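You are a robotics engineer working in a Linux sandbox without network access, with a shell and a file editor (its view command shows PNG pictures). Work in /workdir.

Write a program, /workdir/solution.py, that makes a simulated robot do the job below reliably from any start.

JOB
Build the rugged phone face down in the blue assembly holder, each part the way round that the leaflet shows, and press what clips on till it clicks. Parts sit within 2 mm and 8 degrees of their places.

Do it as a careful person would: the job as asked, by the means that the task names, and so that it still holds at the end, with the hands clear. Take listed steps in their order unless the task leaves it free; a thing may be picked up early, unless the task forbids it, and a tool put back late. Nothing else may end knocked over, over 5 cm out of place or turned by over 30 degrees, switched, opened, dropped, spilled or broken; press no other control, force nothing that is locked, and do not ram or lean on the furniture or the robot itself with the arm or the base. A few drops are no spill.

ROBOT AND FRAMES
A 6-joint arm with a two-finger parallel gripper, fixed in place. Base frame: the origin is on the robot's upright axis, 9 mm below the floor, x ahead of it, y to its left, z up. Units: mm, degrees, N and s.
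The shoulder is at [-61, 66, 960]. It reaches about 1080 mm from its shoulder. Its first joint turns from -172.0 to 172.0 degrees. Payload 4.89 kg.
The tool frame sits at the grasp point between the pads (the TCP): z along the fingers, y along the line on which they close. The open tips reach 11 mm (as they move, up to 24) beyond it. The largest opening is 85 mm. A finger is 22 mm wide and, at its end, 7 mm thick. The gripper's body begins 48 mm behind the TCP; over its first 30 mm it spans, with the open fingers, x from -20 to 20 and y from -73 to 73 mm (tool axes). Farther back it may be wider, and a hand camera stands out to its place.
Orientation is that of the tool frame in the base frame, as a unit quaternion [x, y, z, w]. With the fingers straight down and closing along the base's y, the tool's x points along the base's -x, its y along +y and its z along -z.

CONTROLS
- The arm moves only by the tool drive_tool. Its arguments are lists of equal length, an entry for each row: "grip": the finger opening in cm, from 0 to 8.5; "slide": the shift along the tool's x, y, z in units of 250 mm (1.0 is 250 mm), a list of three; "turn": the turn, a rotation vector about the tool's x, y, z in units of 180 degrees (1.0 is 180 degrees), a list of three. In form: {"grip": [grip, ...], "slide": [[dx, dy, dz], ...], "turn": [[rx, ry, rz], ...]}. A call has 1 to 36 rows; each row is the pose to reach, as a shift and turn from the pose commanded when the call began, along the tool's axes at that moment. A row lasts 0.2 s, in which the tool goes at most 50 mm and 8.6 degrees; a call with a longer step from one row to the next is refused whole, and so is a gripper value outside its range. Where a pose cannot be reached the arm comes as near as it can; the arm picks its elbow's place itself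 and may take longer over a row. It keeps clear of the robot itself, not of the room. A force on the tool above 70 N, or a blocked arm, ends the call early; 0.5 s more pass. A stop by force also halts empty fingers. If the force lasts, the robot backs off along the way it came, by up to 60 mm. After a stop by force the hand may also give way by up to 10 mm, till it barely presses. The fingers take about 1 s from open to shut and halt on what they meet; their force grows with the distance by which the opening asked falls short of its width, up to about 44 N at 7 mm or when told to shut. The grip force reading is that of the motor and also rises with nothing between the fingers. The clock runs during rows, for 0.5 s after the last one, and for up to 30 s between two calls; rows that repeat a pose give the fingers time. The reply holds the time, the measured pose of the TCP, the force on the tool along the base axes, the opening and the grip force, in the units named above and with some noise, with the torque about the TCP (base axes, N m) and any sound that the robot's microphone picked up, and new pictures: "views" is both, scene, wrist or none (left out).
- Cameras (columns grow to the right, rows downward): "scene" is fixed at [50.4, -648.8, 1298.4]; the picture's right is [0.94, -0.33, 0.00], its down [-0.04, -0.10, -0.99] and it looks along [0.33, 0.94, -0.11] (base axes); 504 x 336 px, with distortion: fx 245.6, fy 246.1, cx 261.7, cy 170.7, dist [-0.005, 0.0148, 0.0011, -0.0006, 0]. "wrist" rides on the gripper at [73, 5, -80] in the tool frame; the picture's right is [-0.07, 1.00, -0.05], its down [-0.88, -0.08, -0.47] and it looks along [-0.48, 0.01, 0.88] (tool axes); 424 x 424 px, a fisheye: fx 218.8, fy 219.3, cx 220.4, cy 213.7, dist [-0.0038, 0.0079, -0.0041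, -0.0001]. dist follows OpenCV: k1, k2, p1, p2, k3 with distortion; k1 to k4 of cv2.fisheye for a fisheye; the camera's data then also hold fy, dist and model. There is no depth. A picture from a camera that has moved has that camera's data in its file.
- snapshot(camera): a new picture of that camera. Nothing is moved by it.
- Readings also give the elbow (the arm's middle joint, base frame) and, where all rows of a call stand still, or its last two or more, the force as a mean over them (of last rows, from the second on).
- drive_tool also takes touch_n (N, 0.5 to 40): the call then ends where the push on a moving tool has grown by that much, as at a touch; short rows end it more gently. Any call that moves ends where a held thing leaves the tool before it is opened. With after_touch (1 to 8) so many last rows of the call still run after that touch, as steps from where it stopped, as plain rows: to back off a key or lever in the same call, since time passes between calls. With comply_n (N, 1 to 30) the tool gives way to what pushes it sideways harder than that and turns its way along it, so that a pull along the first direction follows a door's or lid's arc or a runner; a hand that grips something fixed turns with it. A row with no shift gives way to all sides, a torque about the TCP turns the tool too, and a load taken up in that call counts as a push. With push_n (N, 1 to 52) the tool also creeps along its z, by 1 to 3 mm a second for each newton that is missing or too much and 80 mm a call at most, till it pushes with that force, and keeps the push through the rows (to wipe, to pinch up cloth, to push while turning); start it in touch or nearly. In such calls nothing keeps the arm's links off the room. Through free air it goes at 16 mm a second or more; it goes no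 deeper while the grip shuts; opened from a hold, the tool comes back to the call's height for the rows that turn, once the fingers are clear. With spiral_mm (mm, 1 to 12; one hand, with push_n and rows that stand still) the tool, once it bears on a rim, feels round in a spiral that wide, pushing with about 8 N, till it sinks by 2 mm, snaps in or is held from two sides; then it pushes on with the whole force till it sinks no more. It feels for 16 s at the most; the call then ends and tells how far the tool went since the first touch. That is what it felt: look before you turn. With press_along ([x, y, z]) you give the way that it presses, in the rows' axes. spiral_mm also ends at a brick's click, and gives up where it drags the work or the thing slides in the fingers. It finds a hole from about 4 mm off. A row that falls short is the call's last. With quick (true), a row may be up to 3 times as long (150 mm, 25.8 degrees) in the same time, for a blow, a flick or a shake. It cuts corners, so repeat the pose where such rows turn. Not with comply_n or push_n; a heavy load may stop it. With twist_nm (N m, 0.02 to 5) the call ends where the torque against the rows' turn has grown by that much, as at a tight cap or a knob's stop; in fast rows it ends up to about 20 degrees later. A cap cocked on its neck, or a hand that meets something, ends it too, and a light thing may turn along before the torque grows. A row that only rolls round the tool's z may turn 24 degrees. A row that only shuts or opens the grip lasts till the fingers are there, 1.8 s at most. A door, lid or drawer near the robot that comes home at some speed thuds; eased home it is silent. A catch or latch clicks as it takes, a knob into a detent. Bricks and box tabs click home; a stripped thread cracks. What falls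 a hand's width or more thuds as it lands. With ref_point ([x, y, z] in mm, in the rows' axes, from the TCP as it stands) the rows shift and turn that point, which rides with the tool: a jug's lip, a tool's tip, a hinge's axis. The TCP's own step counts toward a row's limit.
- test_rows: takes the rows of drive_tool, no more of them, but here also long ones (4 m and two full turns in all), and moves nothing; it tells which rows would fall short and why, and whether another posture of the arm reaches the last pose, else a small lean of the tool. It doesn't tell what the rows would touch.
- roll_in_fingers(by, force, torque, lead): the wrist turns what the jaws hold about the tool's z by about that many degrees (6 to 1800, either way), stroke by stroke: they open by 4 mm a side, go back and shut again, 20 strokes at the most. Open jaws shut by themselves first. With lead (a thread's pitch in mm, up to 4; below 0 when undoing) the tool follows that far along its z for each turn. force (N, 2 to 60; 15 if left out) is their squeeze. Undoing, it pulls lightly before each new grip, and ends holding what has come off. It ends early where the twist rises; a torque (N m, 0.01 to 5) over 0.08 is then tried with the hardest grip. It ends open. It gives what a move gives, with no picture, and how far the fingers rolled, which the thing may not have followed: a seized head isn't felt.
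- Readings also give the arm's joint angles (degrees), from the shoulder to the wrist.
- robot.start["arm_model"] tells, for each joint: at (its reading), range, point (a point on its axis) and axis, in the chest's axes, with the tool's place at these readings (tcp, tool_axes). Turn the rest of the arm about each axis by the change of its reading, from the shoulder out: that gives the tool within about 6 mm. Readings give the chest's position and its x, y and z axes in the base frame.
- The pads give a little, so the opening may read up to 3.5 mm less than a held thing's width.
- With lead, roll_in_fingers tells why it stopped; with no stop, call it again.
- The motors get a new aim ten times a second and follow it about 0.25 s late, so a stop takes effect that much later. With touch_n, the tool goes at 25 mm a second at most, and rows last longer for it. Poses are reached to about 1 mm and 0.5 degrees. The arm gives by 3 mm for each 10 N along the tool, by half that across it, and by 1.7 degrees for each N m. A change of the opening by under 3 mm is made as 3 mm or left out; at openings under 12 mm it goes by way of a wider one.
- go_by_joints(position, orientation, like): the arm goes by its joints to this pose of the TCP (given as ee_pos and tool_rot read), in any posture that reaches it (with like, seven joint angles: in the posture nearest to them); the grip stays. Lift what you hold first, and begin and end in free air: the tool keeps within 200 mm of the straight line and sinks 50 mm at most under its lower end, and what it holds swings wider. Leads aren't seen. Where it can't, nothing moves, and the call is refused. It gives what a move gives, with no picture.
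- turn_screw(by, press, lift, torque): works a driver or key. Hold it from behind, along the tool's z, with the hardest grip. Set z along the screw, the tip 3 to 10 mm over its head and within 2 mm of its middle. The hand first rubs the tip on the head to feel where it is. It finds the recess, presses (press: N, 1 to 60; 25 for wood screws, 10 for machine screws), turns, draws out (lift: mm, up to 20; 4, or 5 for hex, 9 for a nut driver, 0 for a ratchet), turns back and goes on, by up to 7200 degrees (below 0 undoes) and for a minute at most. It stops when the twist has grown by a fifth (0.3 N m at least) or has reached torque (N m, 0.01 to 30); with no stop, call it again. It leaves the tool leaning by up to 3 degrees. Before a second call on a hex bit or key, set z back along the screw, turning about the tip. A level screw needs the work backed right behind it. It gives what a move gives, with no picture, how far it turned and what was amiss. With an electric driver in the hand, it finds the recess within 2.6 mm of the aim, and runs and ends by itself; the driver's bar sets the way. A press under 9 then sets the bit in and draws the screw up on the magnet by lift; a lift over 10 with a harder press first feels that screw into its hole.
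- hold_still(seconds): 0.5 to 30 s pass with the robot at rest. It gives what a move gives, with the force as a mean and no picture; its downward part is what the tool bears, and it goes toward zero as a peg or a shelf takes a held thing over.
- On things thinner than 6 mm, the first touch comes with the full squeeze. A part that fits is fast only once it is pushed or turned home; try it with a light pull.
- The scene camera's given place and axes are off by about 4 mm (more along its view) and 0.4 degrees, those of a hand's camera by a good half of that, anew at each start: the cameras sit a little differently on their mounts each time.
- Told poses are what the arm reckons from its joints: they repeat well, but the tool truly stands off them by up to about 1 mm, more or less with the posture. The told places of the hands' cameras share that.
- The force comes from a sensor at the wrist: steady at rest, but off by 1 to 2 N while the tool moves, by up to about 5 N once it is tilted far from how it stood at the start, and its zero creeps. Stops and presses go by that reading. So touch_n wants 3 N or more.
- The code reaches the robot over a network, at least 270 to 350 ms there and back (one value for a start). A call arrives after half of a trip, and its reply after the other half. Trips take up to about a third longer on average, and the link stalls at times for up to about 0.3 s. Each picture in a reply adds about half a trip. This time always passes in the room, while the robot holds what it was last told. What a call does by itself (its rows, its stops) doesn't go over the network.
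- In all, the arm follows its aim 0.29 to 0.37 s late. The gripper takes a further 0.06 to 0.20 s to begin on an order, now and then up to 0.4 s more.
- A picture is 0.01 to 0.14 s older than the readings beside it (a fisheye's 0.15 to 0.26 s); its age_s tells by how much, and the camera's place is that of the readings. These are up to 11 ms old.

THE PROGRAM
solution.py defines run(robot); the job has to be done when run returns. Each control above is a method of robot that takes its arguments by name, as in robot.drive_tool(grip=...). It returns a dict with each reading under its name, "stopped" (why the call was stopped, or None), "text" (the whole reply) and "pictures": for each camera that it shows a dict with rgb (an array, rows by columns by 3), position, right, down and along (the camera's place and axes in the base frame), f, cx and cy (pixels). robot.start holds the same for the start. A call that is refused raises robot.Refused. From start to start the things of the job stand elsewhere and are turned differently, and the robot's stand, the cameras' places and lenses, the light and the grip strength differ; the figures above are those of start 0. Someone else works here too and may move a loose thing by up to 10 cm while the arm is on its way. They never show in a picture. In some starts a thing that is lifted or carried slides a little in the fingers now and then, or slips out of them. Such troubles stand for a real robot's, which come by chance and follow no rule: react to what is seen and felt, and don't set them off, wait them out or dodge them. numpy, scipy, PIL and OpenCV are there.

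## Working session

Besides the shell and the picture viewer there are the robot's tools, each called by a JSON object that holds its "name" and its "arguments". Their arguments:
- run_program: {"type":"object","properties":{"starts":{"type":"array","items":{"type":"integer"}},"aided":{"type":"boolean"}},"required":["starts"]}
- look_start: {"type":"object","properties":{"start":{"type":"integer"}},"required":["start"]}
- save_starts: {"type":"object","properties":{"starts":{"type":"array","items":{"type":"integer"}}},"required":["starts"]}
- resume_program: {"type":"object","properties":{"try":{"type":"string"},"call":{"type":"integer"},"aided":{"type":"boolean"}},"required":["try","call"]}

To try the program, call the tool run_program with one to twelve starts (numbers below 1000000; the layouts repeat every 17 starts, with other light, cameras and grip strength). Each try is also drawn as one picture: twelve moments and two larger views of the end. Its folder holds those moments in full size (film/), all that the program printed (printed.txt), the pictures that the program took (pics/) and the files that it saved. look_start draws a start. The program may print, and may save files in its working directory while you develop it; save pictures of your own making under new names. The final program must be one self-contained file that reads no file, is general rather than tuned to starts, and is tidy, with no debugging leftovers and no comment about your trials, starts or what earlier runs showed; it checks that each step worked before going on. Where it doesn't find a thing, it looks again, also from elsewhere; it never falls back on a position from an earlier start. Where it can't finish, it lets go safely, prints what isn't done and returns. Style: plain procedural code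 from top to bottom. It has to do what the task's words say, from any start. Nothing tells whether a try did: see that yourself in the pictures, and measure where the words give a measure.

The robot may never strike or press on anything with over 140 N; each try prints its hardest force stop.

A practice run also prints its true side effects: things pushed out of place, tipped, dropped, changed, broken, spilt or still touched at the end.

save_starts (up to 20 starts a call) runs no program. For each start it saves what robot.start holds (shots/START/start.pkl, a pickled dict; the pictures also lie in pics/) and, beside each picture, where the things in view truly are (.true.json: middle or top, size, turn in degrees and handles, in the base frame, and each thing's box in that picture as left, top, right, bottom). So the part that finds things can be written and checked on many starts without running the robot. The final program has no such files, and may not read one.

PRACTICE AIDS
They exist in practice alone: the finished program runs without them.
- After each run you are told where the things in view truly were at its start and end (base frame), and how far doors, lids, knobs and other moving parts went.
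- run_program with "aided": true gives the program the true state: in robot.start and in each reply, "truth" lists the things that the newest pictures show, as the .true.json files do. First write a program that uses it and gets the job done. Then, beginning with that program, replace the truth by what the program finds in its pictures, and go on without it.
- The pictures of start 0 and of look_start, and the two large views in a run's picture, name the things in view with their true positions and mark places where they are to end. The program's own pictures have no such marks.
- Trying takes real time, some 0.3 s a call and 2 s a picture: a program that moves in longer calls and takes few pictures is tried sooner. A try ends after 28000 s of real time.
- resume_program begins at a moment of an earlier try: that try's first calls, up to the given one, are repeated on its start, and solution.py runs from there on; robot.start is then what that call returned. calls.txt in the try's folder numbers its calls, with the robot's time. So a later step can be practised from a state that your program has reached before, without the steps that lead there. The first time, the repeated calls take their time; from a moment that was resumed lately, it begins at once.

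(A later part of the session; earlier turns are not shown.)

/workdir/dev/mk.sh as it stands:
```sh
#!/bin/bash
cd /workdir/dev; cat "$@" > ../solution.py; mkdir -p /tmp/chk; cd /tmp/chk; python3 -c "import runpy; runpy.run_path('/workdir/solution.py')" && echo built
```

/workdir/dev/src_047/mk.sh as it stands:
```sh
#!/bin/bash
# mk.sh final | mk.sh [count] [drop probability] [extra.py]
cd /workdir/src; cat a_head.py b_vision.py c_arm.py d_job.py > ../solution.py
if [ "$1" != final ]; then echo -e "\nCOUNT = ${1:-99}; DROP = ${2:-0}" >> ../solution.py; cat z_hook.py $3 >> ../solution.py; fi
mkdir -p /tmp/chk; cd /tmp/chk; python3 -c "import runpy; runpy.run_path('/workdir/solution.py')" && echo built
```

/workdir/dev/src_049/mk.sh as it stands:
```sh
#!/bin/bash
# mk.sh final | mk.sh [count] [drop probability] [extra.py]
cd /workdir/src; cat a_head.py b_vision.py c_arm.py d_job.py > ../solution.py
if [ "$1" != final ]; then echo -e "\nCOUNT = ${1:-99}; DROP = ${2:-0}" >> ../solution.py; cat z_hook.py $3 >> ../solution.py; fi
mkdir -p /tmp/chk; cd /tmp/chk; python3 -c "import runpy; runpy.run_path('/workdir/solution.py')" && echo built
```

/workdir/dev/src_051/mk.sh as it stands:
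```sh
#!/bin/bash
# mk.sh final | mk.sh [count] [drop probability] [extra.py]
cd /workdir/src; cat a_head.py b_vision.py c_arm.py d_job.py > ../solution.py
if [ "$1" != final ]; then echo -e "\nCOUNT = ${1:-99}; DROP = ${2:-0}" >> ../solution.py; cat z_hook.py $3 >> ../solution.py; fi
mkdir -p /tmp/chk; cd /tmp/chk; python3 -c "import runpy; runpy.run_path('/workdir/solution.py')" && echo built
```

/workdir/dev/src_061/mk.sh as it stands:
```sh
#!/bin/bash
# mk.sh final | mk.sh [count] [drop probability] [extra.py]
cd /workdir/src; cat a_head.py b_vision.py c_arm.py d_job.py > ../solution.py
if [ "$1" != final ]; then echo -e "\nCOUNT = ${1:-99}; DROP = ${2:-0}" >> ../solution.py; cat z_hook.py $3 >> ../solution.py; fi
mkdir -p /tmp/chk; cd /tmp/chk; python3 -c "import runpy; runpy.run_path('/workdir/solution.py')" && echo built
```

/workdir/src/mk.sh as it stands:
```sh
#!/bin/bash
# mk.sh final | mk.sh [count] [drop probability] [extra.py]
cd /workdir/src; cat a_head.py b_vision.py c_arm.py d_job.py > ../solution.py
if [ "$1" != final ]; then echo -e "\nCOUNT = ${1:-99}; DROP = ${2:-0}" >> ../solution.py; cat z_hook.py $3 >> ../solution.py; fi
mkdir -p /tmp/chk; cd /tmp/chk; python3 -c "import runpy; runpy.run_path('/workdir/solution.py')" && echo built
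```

View /workdir/pics/a.png

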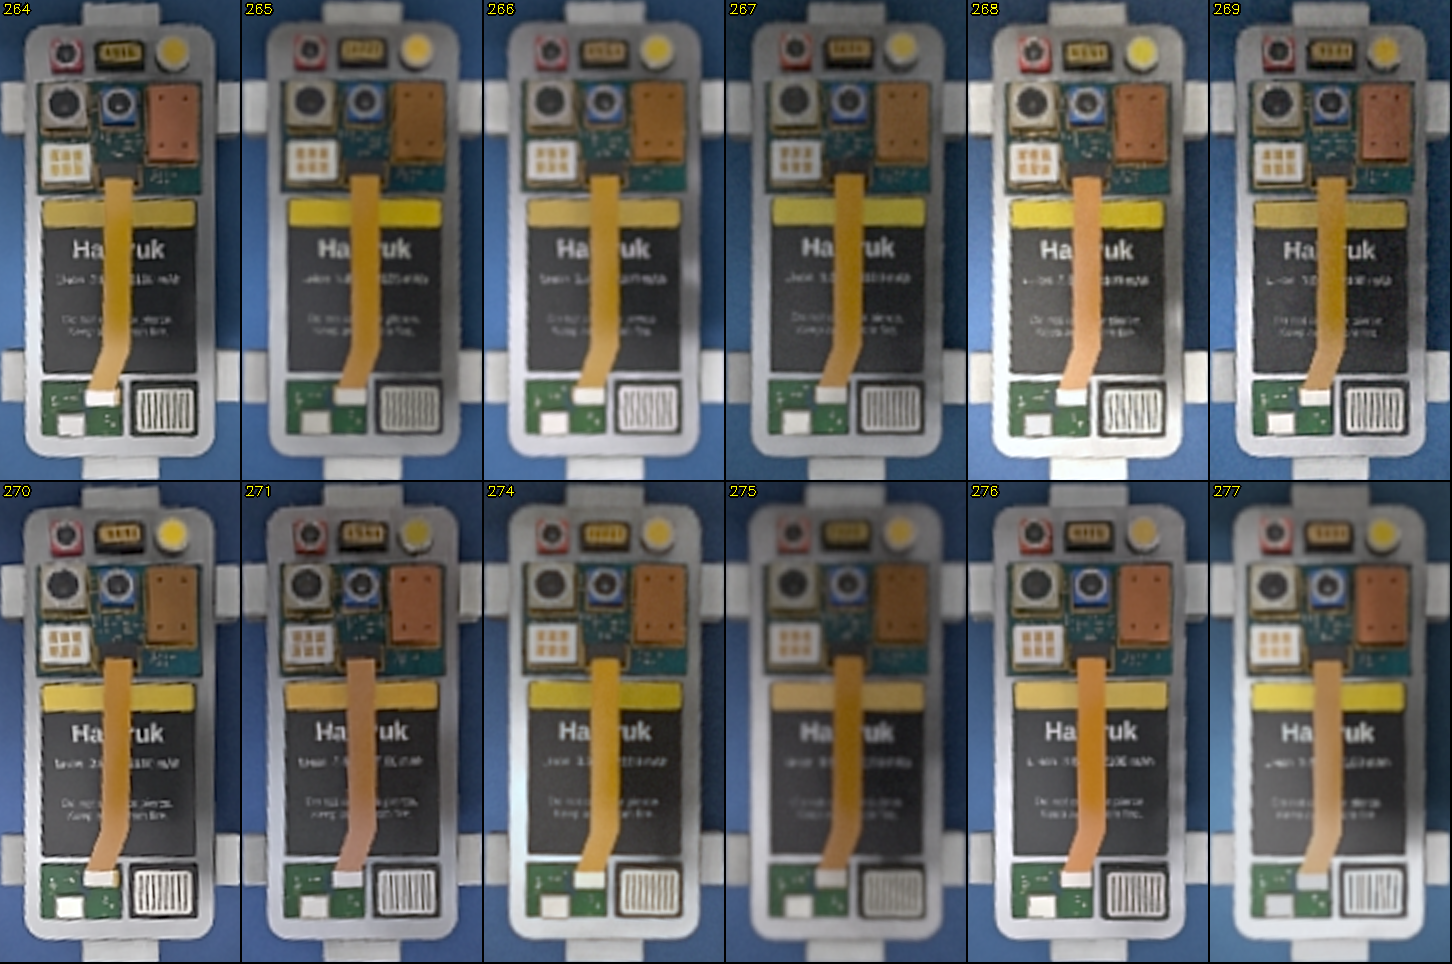

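```bash
cd /workdir; f=runs/061_start275/log.txt; awk '($1>=104 && $1<=111)||($1>=127 && $1<=133)||($1>=223 && $1<=227)||($1>=294 && $1<=301)' $f | grep -v PIC | sed -E 's/; the commanded.*//; s/\{.*\}//' | cut -c1-190; grep -E '^# (touch|@[0-9]+ plan|holder|fit3)' $f | head -12 | tr '\n' ';'; echo; awk '($1>=240 && $1<=262)' runs/061_start269/log.txt | grep -v PIC | sed -E 's/; the commanded.*//' | cut -c1-130
```

```text
104 inspect 211.0  [662.8, 488.7, 783.4] F [0.82, -0.44, 0.18] gap 80.9 81.2 0.1 
106 pick 213.4  [662.7, 488.8, 779.0] F [0.55, -0.44, 0.75] gap 62.9 63.2 0.1 
107 pick 215.3  [661.8, 488.6, 768.9] F [0.6, -0.7, -0.2] gap 62.9 63.2 0.1 
108 pick 217.8  [662.0, 488.6, 769.1] F [0.42, -0.46, 0.14] gap 49.9 55.5 23.3 
109 pick 219.1  [662.2, 488.9, 781.0] F [0.3, -0.6, -0.2] gap 49.9 55.5 22.6 
110 place/carry/travel 220.9  [681.6, 437.2, 788.7] F [0.1, -0.4, 0.3] gap 49.9 49.6 0.0 stopped in row 5: the held thing left the tool
111 place/let_go 222.6  [681.6, 437.1, 788.8] F [0.14, 0.27, -0.03] gap 59.9 59.6 0.0 
127 pick 263.7  [664.3, 482.6, 778.9] F [0.25, -0.45, 0.58] gap 62.9 63.2 0.1 
128 pick 265.6  [664.4, 482.6, 769.7] F [0.3, -0.1, 0.9] gap 62.9 63.2 0.1 
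129 pick/settle 267.3  [664.3, 482.6, 768.9] F [0.4, -0.5, 0.4] gap 62.9 63.2 0.0 
130 pick 269.2  [664.3, 482.6, 769.1] F [0.3, -0.49, 0.77] gap 49.9 55.5 26.4 
131 pick 270.6  [664.2, 482.6, 781.0] F [0.5, -0.4, -0.2] gap 49.9 55.5 27.0 
132 place/carry/travel 273.4  [720.2, 337.3, 788.4] F [0.3, 0.7, 0.4] gap 49.9 49.6 0.1 stopped in row 11: the held thing left the tool
133 place/let_go 275.2  [720.4, 336.9, 788.5] F [0.12, 0.48, -0.3] gap 59.9 59.6 0.0 
223 retrieve/pick/travel 560.9  [735.9, 361.8, 800.6] F [-0.41, -1.57, 2.19] gap 62.7 63.2 0.0 
224 retrieve/pick 563.4  [736.0, 361.7, 773.0] F [-0.78, -0.24, 1.77] gap 62.7 63.2 0.1 
225 retrieve/pick 565.2  [736.3, 361.7, 769.2] F [-1.5, 0.4, 3.0] gap 62.7 63.2 0.0 stopped in row 5: TOUCH
226 retrieve/pick 567.7  [736.5, 361.4, 771.3] F [-1.04, -0.39, 6.93] gap 49.7 50.4 0.2 stopped in row 3: the held thing left the tool
227 retrieve/pick 569.6  [736.5, 361.0, 771.2] F [-1.63, -0.82, 4.5] gap 62.7 64.0 0.5 
294 pick 776.0  [662.5, 488.4, 779.3] F [0.76, -0.3, 0.22] gap 62.9 63.2 0.1 
295 pick 778.2  [662.5, 488.5, 769.0] F [0.5, 0.1, -0.2] gap 62.9 63.2 0.0 
296 pick 780.1  [662.6, 488.6, 769.3] F [0.58, 0.25, 1.1] gap 49.9 55.5 27.6 
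297 pick 781.4  [662.6, 488.7, 780.5] F [0.8, 0.2, -1.1] gap 49.9 55.5 26.9 
298 place/carry/travel 786.3  [758.9, 238.7, 778.5] F [0.35, 0.1, 0.47] gap 49.9 55.5 27.1 
300 place/settle 789.2  [758.3, 239.6, 777.4] F [0.1, 0.2, 1.0] gap 49.9 55.5 26.9 
301 place/settle 791.0  [758.3, 239.4, 777.9] F [-0.2, -0.1, -0.1] gap 49.9 55.5 27.6 
# fit3(-0.88 -0.91 -3.75 y0.2) q0.89;# touch -0.05;# holder (758.2 239.1 745.7 y-96.3) s0.963 STATE holder 30 wall 77 cpu 14;# fit3(0.28 -0.00 0.19 y-0.0) q0.88;# touch 0.52;# @64 plan (712.5 38.0 749.8 y84.3) s0 l0;# fit3(-0.03 0.02 -0.50 y-0.0) q0.93;# touch 0.17;# @80 plan (660.1 571.7 748.7 y-88.9) s-90 l0;# touch 0.15;# fit3(-0.01 -0.06 -0.56 y-0.0) q0.94;# @105 plan (662.2 488.3 748.7 y-88.9) s-90 l0;
241 pick 510.2 {'touch_n': 4} [541.6, 238.7, 788.1] F [0.35, 0.87, 0.19] gap 21.8 21.2 0.0 
242 pick 512.2 {'touch_n': 4} [541.5, 238.6, 778.8] F [0.1, 0.8, 0.9] gap 21.8 21.2 0.0 
243 pick/settle 514.0  [541.6, 238.6, 778.7] F [0.4, 0.7, 2.3] gap 21.8 21.2 0.3 
244 pick 516.0  [541.0, 238.5, 779.1] F [-0.91, 2.27, 3.64] gap 8.8 14.8 37.2 
245 pick 517.4  [541.0, 238.4, 790.0] F [0.6, 0.8, -0.6] gap 8.8 14.8 37.6 
246 place/carry/travel 524.7  [554.4, 388.1, 788.5] F [0.43, 0.78, 0.06] gap 8.8 14.8 37.0 
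248 place/settle 527.5  [554.9, 387.3, 787.2] F [0.4, 0.9, 0.2] gap 8.8 14.8 37.2 
249 place/settle 529.3  [554.5, 388.1, 787.1] F [0.3, 0.9, 0.1] gap 8.8 14.8 37.1 
250 place/settle 531.0  [554.7, 387.3, 786.8] F [0.4, 0.7, 0.3] gap 8.8 14.8 37.3 
251 place/settle 532.8  [554.4, 388.0, 787.4] F [0.3, 1.1, 0.0] gap 8.8 14.8 37.3 
252 place/settle 534.6  [554.0, 387.8, 787.2] F [0.5, 1.1, 0.0] gap 8.8 14.8 37.2 
253 place 537.1 {'touch_n': 3} [554.0, 387.9, 783.3] F [0.7, 0.7, 0.7] gap 8.8 14.8 37.6 stopped in row 8: TOUCH
254 place 539.0 {'push_n': 1.5} [554.0, 387.9, 783.3] F [0.32, 0.74, 1.46] gap 8.8 14.8 37.3 
255 place/let_go 540.8  [554.0, 387.8, 783.4] F [0.35, 0.98, 0.2] gap 18.8 18.9 0.0 
256 place/let_go 542.4  [554.0, 387.7, 798.4] F [0.3, 1.1, -0.7] gap 18.8 18.9 0.0 
257 seated/lies_flat 544.4  [551.1, 390.3, 796.8] F [0.63, 0.99, -0.08] gap 0.0 0.0 39.0 
258 seated/lies_flat/touch 545.6  [551.1, 389.9, 790.7] F [0.5, 1.0, -0.1] gap 0.0 0.0 39.2 
259 seated/lies_flat/touch 547.5 {'touch_n': 3} [551.2, 390.2, 788.4] F [0.4, 1.4, 1.1] gap 0.0 0.0 39.2 stopped in row 6: TOUCH
260 seated/lies_flat/rub 553.1 {'push_n': 4} [551.6, 390.5, 788.0] F [1.27, 1.36, 3.61] gap 0.0 0.0 39.7 
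261 seated/lies_flat/rub 558.7 {'push_n': 4} [551.9, 390.2, 788.2] F [2.37, 0.37, 3.48] gap 0.0 0.0 39.2 
262 seated/lies_flat 560.1  [551.5, 390.6, 797.8] F [0.6, 0.9, -0.3] gap 0.0 0.0 39.5 
```

```bash
cd /workdir; src/mk.sh final; diff solution.py dev/final_052.py; grep -cE 'DBG|truth|open\(|pickle' solution.py
```

```text
built
1213,1216c1213
<         if name == 'link':  # it springs away if it is let go under load
<             go(raised(ARM['aim'], 1.2))
<         else:
<             go(rest=5, push_n=1.5)
---
>         go(rest=5, push_n=1.5)
0
```

{"name": "run_program", "arguments": {"starts": [278,279,280,281,282,283,284,285,286,287,289,290], "aided": false}}

```text
start 278: the program ran to its end; ended at 1482 s after 726 calls; force stops 0; side effects: none; picture: runs/062_start278/film.png
truly, at the start (base frame, mm): touch screen module middle [487.0, 649.0, 759.0], turned -86.0 degrees; logic board middle [618.0, 659.0, 758.0], turned 114.0 degrees; ringer speaker middle [601.0, 77.0, 760.0], turned -91.0 degrees; green port board middle [553.0, 235.0, 760.0], turned -91.0 degrees; rugged phone battery middle [621.0, 577.0, 760.0], turned -86.0 degrees; metal mid frame middle [493.0, 567.0, 759.0], turned -86.0 degrees; copper shield can middle [653.0, 126.0, 760.0], turned 109.0 degrees; orange link strip middle [627.0, 497.0, 759.0], turned -86.0 degrees; orange back shell middle [499.0, 485.0, 762.0], turned -86.0 degrees; black lens guard middle [552.0, 156.0, 760.0], turned -91.0 degrees; module board middle [577.0, 156.0, 751.0], turned -91.0 degrees; square microscope column middle [581.0, -57.0, 772.0], turned -87.0 degrees; stand parts board middle [640.0, -133.0, 753.0], turned -87.0 degrees; white focus mount middle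 [640.0, -173.0, 779.0], turned -87.0 degrees; black column foot middle [509.0, -179.0, 771.0], turned -87.0 degrees; stereo microscope head middle [765.0, -158.0, 806.0], turned -87.0 degrees
truly, at the end (base frame, mm): metal mid frame middle [635.0, 360.0, 761.0], turned -87.0 degrees; orange back shell middle [635.0, 360.0, 768.0], turned -87.0 degrees; black lens guard middle [672.0, 369.0, 773.0], turned -87.0 degrees; black rubber bumper middle [584.0, 338.0, 773.0], turned 105.0 degrees; black rubber bumper middle [689.0, 344.0, 773.0], turned 95.0 degrees; black rubber bumper middle [582.0, 376.0, 773.0], turned -91.0 degrees; black rubber bumper middle [687.0, 382.0, 773.0], turned 60.0 degrees; leaflet middle [899.0, 455.0, 881.0], turned -91.0 degrees; module board middle [577.0, 156.0, 751.0], turned -91.0 degrees; phone parts board middle [544.0, 571.0, 754.0], turned -86.0 degrees; square microscope column middle [581.0, -57.0, 772.0], turned -87.0 degrees
The phone is built.

start 279: the program ran to its end; ended at 1461 s after 744 calls; force stops 0; side effects: none; picture: runs/062_start279/film.png
truly, at the start (base frame, mm): touch screen module middle [547.0, 758.0, 760.0], turned 94.0 degrees; logic board middle [686.0, 766.0, 759.0], turned -88.0 degrees; ringer speaker middle [714.0, 155.0, 761.0], turned -112.0 degrees; green port board middle [631.0, 290.0, 761.0], turned -109.0 degrees; rugged phone battery middle [687.0, 680.0, 761.0], turned -87.0 degrees; metal mid frame middle [555.0, 673.0, 760.0], turned -87.0 degrees; copper shield can middle [762.0, 212.0, 761.0], turned -79.0 degrees; white card reader middle [775.0, 161.0, 761.0], turned -98.0 degrees; orange back shell middle [560.0, 589.0, 763.0], turned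 93.0 degrees; black lens guard middle [652.0, 216.0, 761.0], turned -79.0 degrees; module board middle [678.0, 221.0, 752.0], turned -79.0 degrees
truly, at the end (base frame, mm): touch screen module middle [667.0, 461.0, 757.0], turned -87.0 degrees; metal mid frame middle [667.0, 461.0, 761.0], turned -87.0 degrees; orange back shell middle [667.0, 461.0, 769.0], turned -87.0 degrees; black lens guard middle [705.0, 470.0, 774.0], turned 93.0 degrees; black rubber bumper middle [612.0, 478.0, 774.0], turned -100.0 degrees; black rubber bumper middle [720.0, 483.0, 774.0], turned -75.0 degrees; black rubber bumper middle [614.0, 439.0, 774.0], turned -77.0 degrees; black rubber bumper middle [722.0, 445.0, 774.0], turned 117.0 degrees; leaflet middle [949.0, 467.0, 870.0], turned -81.0 degrees; module board middle [678.0, 221.0, 752.0], turned -79.0 degrees; phone parts board middle [608.0, 676.0, 755.0], turned -87.0 degrees; square microscope column middle [615.0, 41.0, 771.0], turned -87.0 degrees
The phone is built.

start 280: the program ran to its end; ended at 1516 s after 725 calls; force stops 0; side effects: none; picture: runs/062_start280/film.png
truly, at the start (base frame, mm): touch screen module middle [676.0, 523.0, 750.0], turned -91.0 degrees; logic board middle [809.0, 524.0, 749.0], turned -95.0 degrees; ringer speaker middle [666.0, -75.0, 750.0], turned 70.0 degrees; green port board middle [722.0, 75.0, 750.0], turned 26.0 degrees; rugged phone battery middle [811.0, 435.0, 751.0], turned -91.0 degrees; metal mid frame middle [675.0, 437.0, 750.0], turned -91.0 degrees; copper shield can middle [737.0, -65.0, 750.0], turned -131.0 degrees; orange link strip middle [810.0, 350.0, 750.0], turned -91.0 degrees; orange back shell middle [674.0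, 350.0, 753.0], turned -91.0 degrees; black lens guard middle [676.0, 20.0, 750.0], turned -131.0 degrees; square microscope column middle [654.0, -192.0, 763.0], turned -95.0 degrees; module board middle [695.0, 4.0, 741.0], turned -131.0 degrees; black column foot middle [564.0, -307.0, 762.0], turned -95.0 degrees; stand parts board middle [704.0, -278.0, 743.0], turned -95.0 degrees; white focus mount middle [698.0, -318.0, 770.0], turned -95.0 degrees; stereo microscope head middle [828.0, -321.0, 798.0], turned -95.0 degrees
truly, at the end (base frame, mm): metal mid frame middle [766.0, 211.0, 751.0], turned -95.0 degrees; orange back shell middle [766.0, 211.0, 759.0], turned -95.0 degrees; black lens guard middle [806.0, 215.0, 764.0], turned -95.0 degrees; black rubber bumper middle [712.0, 236.0, 765.0], turned 101.0 degrees; black rubber bumper middle [709.0, 196.0, 765.0], turned -134.0 degrees; black rubber bumper middle [823.0, 227.0, 765.0], turned -134.0 degrees; black rubber bumper middle [820.0, 187.0, 765.0], turned -100.0 degrees; leaflet middle [987.0, 98.0, 862.0], turned -93.0 degrees; module board middle [695.0, 4.0, 741.0], turned -131.0 degrees; phone parts board middle [729.0, 436.0, 745.0], turned -91.0 degrees; square microscope column middle [654.0, -192.0, 763.0], turned -95.0 degrees
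The phone is built.

start 281: the program ran to its end; ended at 1529 s after 747 calls; force stops 0; side effects: none; picture: runs/062_start281/film.png
truly, at the start (base frame, mm): touch screen module middle [710.0, 600.0, 752.0], turned -91.0 degrees; green port board middle [691.0, 196.0, 753.0], turned 80.0 degrees; rugged phone battery middle [837.0, 517.0, 753.0], turned -91.0 degrees; metal mid frame middle [709.0, 519.0, 753.0], turned -91.0 degrees; orange link strip middle [835.0, 437.0, 753.0], turned -91.0 degrees; orange back shell middle [707.0, 438.0, 755.0], turned -91.0 degrees; black lens guard middle [699.0, 129.0, 753.0], turned -81.0 degrees
truly, at the end (base frame, mm): metal mid frame middle [771.0, 328.0, 754.0], turned -96.0 degrees; orange back shell middle [771.0, 328.0, 761.0], turned -96.0 degrees; black lens guard middle [809.0, 330.0, 766.0], turned 83.0 degrees; black rubber bumper middle [721.0, 352.0, 766.0], turned 98.0 degrees; black rubber bumper middle [825.0, 341.0, 766.0], turned -87.0 degrees; black rubber bumper middle [717.0, 315.0, 766.0], turned -86.0 degrees; black rubber bumper middle [821.0, 304.0, 766.0], turned -65.0 degrees; module board middle [728.0, 133.0, 744.0], turned -81.0 degrees; leaflet middle [1074.0, 326.0, 873.0], turned -83.0 degrees; phone parts board middle [760.0, 518.0, 747.0], turned -91.0 degrees; square microscope column middle [651.0, -76.0, 765.0], turned -96.0 degrees
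The phone is built.

start 282: the program ran to its end; ended at 1513 s after 735 calls; force stops 0; side effects: none; picture: runs/062_start282/film.png
truly, at the start (base frame, mm): touch screen module middle [761.0, 503.0, 755.0], turned -102.0 degrees; logic board middle [893.0, 469.0, 755.0], turned 84.0 degrees; ringer speaker middle [800.0, -122.0, 757.0], turned -98.0 degrees; green port board middle [707.0, 9.0, 757.0], turned 126.0 degrees; rugged phone battery middle [875.0, 391.0, 756.0], turned -102.0 degrees; metal mid frame middle [743.0, 419.0, 756.0], turned -102.0 degrees; orange link strip middle [858.0, 310.0, 756.0], turned -102.0 degrees; orange back shell middle [726.0, 336.0, 758.0], turned -102.0 degrees; black lens guard middle [731.0, -64.0, 757.0], turned -76.0 degrees; phone parts board middle [796.0, 408.0, 750.0], turned -102.0 degrees
truly, at the end (base frame, mm): metal mid frame middle [788.0, 159.0, 757.0], turned -97.0 degrees; orange back shell middle [788.0, 159.0, 764.0], turned -97.0 degrees; black lens guard middle [828.0, 161.0, 770.0], turned 83.0 degrees; black rubber bumper middle [840.0, 133.0, 770.0], turned 104.0 degrees; black rubber bumper middle [845.0, 172.0, 770.0], turned -52.0 degrees; black rubber bumper middle [736.0, 185.0, 770.0], turned -53.0 degrees; black rubber bumper middle [731.0, 146.0, 770.0], turned -87.0 degrees; leaflet middle [1063.0, 179.0, 880.0], turned -94.0 degrees; module board middle [756.0, -58.0, 747.0], turned -75.0 degrees; phone parts board middle [796.0, 408.0, 750.0], turned -102.0 degrees; square microscope column middle [665.0, -242.0, 768.0], turned -97.0 degrees
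The phone is built.

start 283: the program ran to its end; ended at 1499 s after 730 calls; force stops 0; side effects: none; picture: runs/062_start283/film.png
truly, at the start (base frame, mm): touch screen module middle [624.0, 725.0, 745.0], turned -92.0 degrees; logic board middle [751.0, 721.0, 744.0], turned 100.0 degrees; rugged phone battery middle [751.0, 640.0, 746.0], turned -92.0 degrees; metal mid frame middle [622.0, 643.0, 745.0], turned -92.0 degrees; orange back shell middle [620.0, 561.0, 748.0], turned -92.0 degrees; black lens guard middle [653.0, 193.0, 745.0], turned -92.0 degrees
truly, at the end (base frame, mm): metal mid frame middle [696.0, 381.0, 746.0], turned -91.0 degrees; orange back shell middle [696.0, 381.0, 753.0], turned -91.0 degrees; black lens guard middle [734.0, 387.0, 758.0], turned -91.0 degrees; black rubber bumper middle [749.0, 361.0, 759.0], turned 67.0 degrees; black rubber bumper middle [749.0, 399.0, 759.0], turned -96.0 degrees; black rubber bumper middle [643.0, 362.0, 759.0], turned -84.0 degrees; black rubber bumper middle [644.0, 400.0, 759.0], turned 105.0 degrees; leaflet middle [943.0, 421.0, 874.0], turned -94.0 degrees; module board middle [678.0, 192.0, 737.0], turned -92.0 degrees; phone parts board middle [674.0, 642.0, 740.0], turned -92.0 degrees; square microscope column middle [615.0, -31.0, 758.0], turned -91.0 degrees
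The phone is built.

start 284: the program ran to its end; ended at 1493 s after 753 calls; force stops 0; side effects: none; picture: runs/062_start284/film.png
truly, at the start (base frame, mm): touch screen module middle [623.0, 615.0, 752.0], turned -85.0 degrees; logic board middle [754.0, 629.0, 751.0], turned -88.0 degrees; ringer speaker middle [734.0, 73.0, 753.0], turned 122.0 degrees; green port board middle [618.0, 193.0, 753.0], turned -85.0 degrees; rugged phone battery middle [765.0, 541.0, 753.0], turned -85.0 degrees; metal mid frame middle [630.0, 530.0, 752.0], turned -85.0 degrees; copper shield can middle [763.0, 139.0, 752.0], turned -68.0 degrees; orange link strip middle [771.0, 457.0, 752.0], turned -85.0 degrees; orange back shell middle [650.0, 437.0, 755.0], turned -87.0 degrees; black lens guard middle [650.0, 121.0, 752.0], turned -68.0 degrees; module board middle [676.0, 132.0, 743.0], turned -68.0 degrees; square microscope column middle [686.0, -89.0, 764.0], turned -84.0 degrees
truly, at the end (base frame, mm): metal mid frame middle [720.0, 331.0, 754.0], turned -84.0 degrees; orange back shell middle [720.0, 331.0, 761.0], turned -85.0 degrees; black lens guard middle [759.0, 341.0, 766.0], turned 96.0 degrees; black rubber bumper middle [773.0, 356.0, 767.0], turned 119.0 degrees; black rubber bumper middle [777.0, 316.0, 767.0], turned -63.0 degrees; black rubber bumper middle [664.0, 345.0, 767.0], turned -63.0 degrees; black rubber bumper middle [667.0, 306.0, 767.0], turned 115.0 degrees; leaflet middle [969.0, 474.0, 873.0], turned -80.0 degrees; module board middle [676.0, 132.0, 743.0], turned -68.0 degrees; phone parts board middle [684.0, 534.0, 747.0], turned -85.0 degrees; square microscope column middle [686.0, -89.0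, 764.0], turned -84.0 degrees
The phone is built.

start 285: the program ran to its end; ended at 1942 s after 900 calls; force stops 0; side effects: none; picture: runs/062_start285/film.png
truly, at the start (base frame, mm): touch screen module middle [604.0, 674.0, 753.0], turned -71.0 degrees; logic board middle [723.0, 713.0, 753.0], turned -88.0 degrees; ringer speaker middle [785.0, 99.0, 755.0], turned -72.0 degrees; green port board middle [714.0, 230.0, 755.0], turned 103.0 degrees; rugged phone battery middle [752.0, 638.0, 754.0], turned -71.0 degrees; metal mid frame middle [630.0, 596.0, 754.0], turned -71.0 degrees; orange link strip middle [778.0, 562.0, 754.0], turned -71.0 degrees; orange back shell middle [657.0, 519.0, 756.0], turned -71.0 degrees; black lens guard middle [727.0, 157.0, 755.0], turned -80.0 degrees; square microscope column middle [729.0, -27.0, 766.0], turned -84.0 degrees; module board middle [751.0, 162.0, 746.0], turned -80.0 degrees; black column foot middle [665.0, -150.0, 765.0], turned -84.0 degrees; stand parts board middle [791.0, -98.0, 747.0], turned -84.0 degrees; white focus mount middle [793.0, -136.0, 773.0], turned -84.0 degrees
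truly, at the end (base frame, mm): metal mid frame middle [759.0, 395.0, 755.0], turned -84.0 degrees; orange back shell middle [759.0, 395.0, 762.0], turned -84.0 degrees; black lens guard middle [796.0, 405.0, 767.0], turned 96.0 degrees; black rubber bumper middle [814.0, 382.0, 767.0], turned -96.0 degrees; black rubber bumper middle [709.0, 371.0, 767.0], turned -74.0 degrees; black rubber bumper middle [705.0, 408.0, 767.0], turned -73.0 degrees; black rubber bumper middle [810.0, 419.0, 767.0], turned 110.0 degrees; leaflet middle [1037.0, 297.0, 870.0], turned -99.0 degrees; module board middle [751.0, 162.0, 746.0], turned -80.0 degrees; phone parts board middle [679.0, 613.0, 749.0], turned -71.0 degrees; square microscope column middle [729.0, -27.0, 766.0], turned -84.0 degrees
The phone is built.

start 286: the program ran to its end; ended at 1587 s after 795 calls; force stops 0; side effects: none; picture: runs/062_start286/film.png
truly, at the start (base frame, mm): touch screen module middle [524.0, 653.0, 755.0], turned -90.0 degrees; logic board middle [652.0, 656.0, 755.0], turned -87.0 degrees; ringer speaker middle [590.0, 103.0, 757.0], turned 93.0 degrees; green port board middle [541.0, 239.0, 757.0], turned 64.0 degrees; rugged phone battery middle [651.0, 573.0, 756.0], turned -90.0 degrees; metal mid frame middle [524.0, 572.0, 756.0], turned -90.0 degrees; orange link strip middle [652.0, 495.0, 756.0], turned -90.0 degrees; orange back shell middle [525.0, 492.0, 758.0], turned -90.0 degrees; black lens guard middle [535.0, 172.0, 757.0], turned -91.0 degrees; square microscope column middle [570.0, -43.0, 766.0], turned -85.0 degrees; black column foot middle [508.0, -160.0, 765.0], turned -85.0 degrees; stand parts board middle [628.0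, -111.0, 748.0], turned -85.0 degrees; white focus mount middle [630.0, -148.0, 773.0], turned -85.0 degrees; module board middle [562.0, 172.0, 748.0], turned -91.0 degrees; stereo microscope head middle [746.0, -129.0, 798.0], turned -85.0 degrees; microscope base middle [658.0, -326.0, 750.0], turned -85.0 degrees
truly, at the end (base frame, mm): metal mid frame middle [602.0, 381.0, 757.0], turned -85.0 degrees; orange back shell middle [602.0, 381.0, 764.0], turned -84.0 degrees; black lens guard middle [637.0, 391.0, 769.0], turned -84.0 degrees; black rubber bumper middle [552.0, 358.0, 769.0], turned 92.0 degrees; black rubber bumper middle [651.0, 405.0, 769.0], turned -87.0 degrees; black rubber bumper middle [548.0, 395.0, 769.0], turned -84.0 degrees; black rubber bumper middle [655.0, 368.0, 769.0], turned 104.0 degrees; leaflet middle [870.0, 482.0, 876.0], turned -82.0 degrees; module board middle [562.0, 172.0, 748.0], turned -91.0 degrees; phone parts board middle [575.0, 573.0, 750.0], turned -90.0 degrees; square microscope column middle [570.0, -43.0, 766.0], turned -85.0 degrees
The phone is built.

start 287: the program ran to its end; ended at 1505 s after 725 calls; force stops 0; side effects: none; picture: runs/062_start287/film.png
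truly, at the start (base frame, mm): touch screen module middle [556.0, 651.0, 762.0], turned -66.0 degrees; logic board middle [674.0, 707.0, 762.0], turned -84.0 degrees; green port board middle [697.0, 228.0, 763.0], turned 78.0 degrees; rugged phone battery middle [707.0, 629.0, 763.0], turned -66.0 degrees; metal mid frame middle [590.0, 576.0, 763.0], turned -66.0 degrees; orange link strip middle [740.0, 558.0, 763.0], turned -66.0 degrees; orange back shell middle [624.0, 502.0, 765.0], turned -66.0 degrees; black lens guard middle [702.0, 153.0, 763.0], turned -83.0 degrees; black column foot middle [575.0, -196.0, 774.0], turned -86.0 degrees; square microscope column middle [644.0, -71.0, 775.0], turned -86.0 degrees; stand parts board middle [705.0, -146.0, 756.0], turned -86.0 degrees; white focus mount middle [706.0, -186.0, 782.0], turned -86.0 degrees
truly, at the end (base frame, mm): metal mid frame middle [686.0, 347.0, 764.0], turned -85.0 degrees; orange back shell middle [686.0, 347.0, 771.0], turned -85.0 degrees; black lens guard middle [723.0, 357.0, 776.0], turned 95.0 degrees; black rubber bumper middle [737.0, 370.0, 776.0], turned -79.0 degrees; black rubber bumper middle [740.0, 333.0, 776.0], turned -77.0 degrees; black rubber bumper middle [632.0, 361.0, 776.0], turned -78.0 degrees; black rubber bumper middle [635.0, 324.0, 776.0], turned 114.0 degrees; leaflet middle [945.0, 416.0, 871.0], turned -89.0 degrees; module board middle [727.0, 156.0, 754.0], turned -83.0 degrees; phone parts board middle [637.0, 598.0, 757.0], turned -66.0 degrees; square microscope column middle [644.0, -71.0, 775.0], turned -86.0 degrees
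The phone is built.

start 289: the program ran to its end; ended at 1646 s after 802 calls; force stops 0; side effects: none; picture: runs/062_start289/film.png
truly, at the start (base frame, mm): touch screen module middle [572.0, 721.0, 764.0], turned -89.0 degrees; logic board middle [712.0, 726.0, 763.0], turned -69.0 degrees; ringer speaker middle [691.0, 108.0, 765.0], turned 88.0 degrees; green port board middle [647.0, 253.0, 765.0], turned 106.0 degrees; rugged phone battery middle [710.0, 636.0, 765.0], turned -89.0 degrees; metal mid frame middle [573.0, 634.0, 764.0], turned -89.0 degrees; orange link strip middle [711.0, 551.0, 764.0], turned -89.0 degrees; orange back shell middle [574.0, 547.0, 767.0], turned -89.0 degrees; black lens guard middle [645.0, 182.0, 764.0], turned -90.0 degrees; module board middle [670.0, 182.0, 755.0], turned -90.0 degrees; square microscope column middle [632.0, -46.0, 773.0], turned -86.0 degrees; black column foot middle [568.0, -158.0, 772.0], turned -86.0 degrees
truly, at the end (base frame, mm): metal mid frame middle [674.0, 379.0, 765.0], turned -86.0 degrees; orange back shell middle [674.0, 379.0, 773.0], turned -86.0 degrees; black lens guard middle [713.0, 389.0, 778.0], turned -86.0 degrees; black rubber bumper middle [731.0, 363.0, 778.0], turned -81.0 degrees; black rubber bumper middle [620.0, 355.0, 778.0], turned -87.0 degrees; black rubber bumper middle [728.0, 403.0, 778.0], turned -86.0 degrees; black rubber bumper middle [617.0, 395.0, 778.0], turned 104.0 degrees; leaflet middle [939.0, 488.0, 883.0], turned -89.0 degrees; module board middle [670.0, 182.0, 755.0], turned -90.0 degrees; phone parts board middle [628.0, 635.0, 759.0], turned -89.0 degrees; square microscope column middle [632.0,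 -46.0, 773.0], turned -86.0 degrees
The phone is built.

start 290: the program ran to its end; ended at 1959 s after 905 calls; force stops 0; side effects: none; picture: runs/062_start290/film.png
truly, at the start (base frame, mm): touch screen module middle [614.0, 736.0, 752.0], turned -78.0 degrees; logic board middle [747.0, 765.0, 752.0], turned 86.0 degrees; ringer speaker middle [788.0, 156.0, 754.0], turned -82.0 degrees; rugged phone battery middle [763.0, 679.0, 753.0], turned -78.0 degrees; metal mid frame middle [631.0, 652.0, 753.0], turned -78.0 degrees; copper shield can middle [833.0, 215.0, 754.0], turned 87.0 degrees; orange back shell middle [648.0, 569.0, 755.0], turned -78.0 degrees; black lens guard middle [728.0, 228.0, 754.0], turned -82.0 degrees
truly, at the end (base frame, mm): metal mid frame middle [732.0, 450.0, 754.0], turned -85.0 degrees; orange back shell middle [732.0, 450.0, 761.0], turned -85.0 degrees; black lens guard middle [770.0, 460.0, 767.0], turned 95.0 degrees; black rubber bumper middle [788.0, 435.0, 767.0], turned -108.0 degrees; black rubber bumper middle [675.0, 465.0, 767.0], turned 98.0 degrees; black rubber bumper middle [785.0, 474.0, 767.0], turned -63.0 degrees; black rubber bumper middle [679.0, 426.0, 767.0], turned -77.0 degrees; leaflet middle [1018.0, 469.0, 874.0], turned -98.0 degrees; module board middle [752.0, 231.0, 744.0], turned -82.0 degrees; phone parts board middle [684.0, 663.0, 747.0], turned -78.0 degrees; square microscope column middle [700.0, 25.0, 762.0], turned -85.0 degrees
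The phone is built.
```

```bash
cd /workdir && ls && ls dev | head -100 && ls -d try* runs* 2>/dev/null | tail; cat dev/fp.py; cat dev/fc.py; wc solution.py
```

```text
dev
pics
runs
shots
solution.py
src
start0
aim.pk
an.sh
arm.py
base.py
br.sh
bundle.py
chk.py
collect1.py
dr.sh
e40.py
e41.py
e42.py
e43.py
e44.py
e45.py
ed.py
eng.py
exp1.py
exp2.py
exp3.py
exp4.py
fc.py
final_052.py
fo.py
fp.py
hook.py
insp.pk
leaf.py
lg.sh
mk.sh
mkstate.py
models.py
models0.py
mv.py
new.py
o.txt
off.py
pr.sh
ring.pk
sh.sh
shapes.txt
showfit.py
shp.py
sp.py
src_028
src_034
src_037
src_047
src_049
src_051
src_061
state0.pk
state1.pk
state10.pk
state13.pk
state14.pk
state16.pk
state18.pk
state2.pk
state31.pk
state5.pk
state7.pk
state8.pk
t1.py
t10.py
t11.py
t12.py
t13.py
t14.py
t15.py
t16.py
t17.py
t18.py
t19.py
t2.py
t20.py
t21.py
t22.py
t23.py
t24.py
t25.py
t26.py
t27.py
t28.py
t29.py
t3.py
t30.py
t31.py
t32.py
t33.py
t34.py
t35.py
t36.py
t37.py
t38.py
t39.py
t4.py
t40.py
t41.py
t5.py
runs
# plan views from a final-build run's pics: run x y z half file...
from new import *
import json
def fview(run,k):
    f='/workdir/runs/%s/pics/%03d_wrist'%(run,k); p=json.load(open(f+'.json')); p['rgb']=cv2.imread(f+'.png')[...,::-1]; return make_view(p,85)
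def plan(v,c,half,n=360,yaw=-90):
    x,y=np.meshgrid(np.linspace(-half,half,n),np.linspace(half,-half,n)); pts=apply(pose(c,yaw),np.dstack([x,y,0*x]))
    im=cv2.remap(v['rgb'],np.float32(pixels(v,apply(inv(eye(v)),pts))),None,cv2.INTER_CUBIC); return np.uint8(255*(np.clip(im,0,255)/255)**.75)
if __name__=='__main__':
    run=sys.argv[1]; x,y,z,h=map(float,sys.argv[2:6])
    vis.save('a',vis.grid([vis.label(plan(fview(run,int(k)),(x,y,z),h),k) for k in sys.argv[6:]],4))
# list pictures of a final-build run: call, time, camera position
import sys,glob,json,os
run='/workdir/runs/'+sys.argv[1]; a,b=int(sys.argv[2]),int(sys.argv[3])
calls=[l.split() for l in open(run+'/calls.txt') if 'snapshot' in l]
files=sorted(glob.glob(run+'/pics/*_wrist.json'),key=lambda f:int(os.path.basename(f).split('_')[0]))
files=files[len(files)-len(calls):]
print('; '.join('%s[%s] %d %d %d'%(c[0],os.path.basename(f).split('_')[0],*json.load(open(f))['position']) for c,f in zip(calls,files) if a<=int(c[0])<=b))
 1387  9554 67831 solution.py
```

```bash
cd /workdir && ls runs | tail -30
```

```text
055_start260
056_start260
057_start260
058_start260
059_start260
060_start208
061_start264
061_start265
061_start266
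061_start267
061_start268
061_start269
061_start270
061_start271
061_start274
061_start275
061_start276
061_start277
062_start278
062_start279
062_start280
062_start281
062_start282
062_start283
062_start284
062_start285
062_start286
062_start287
062_start289
062_start290
```

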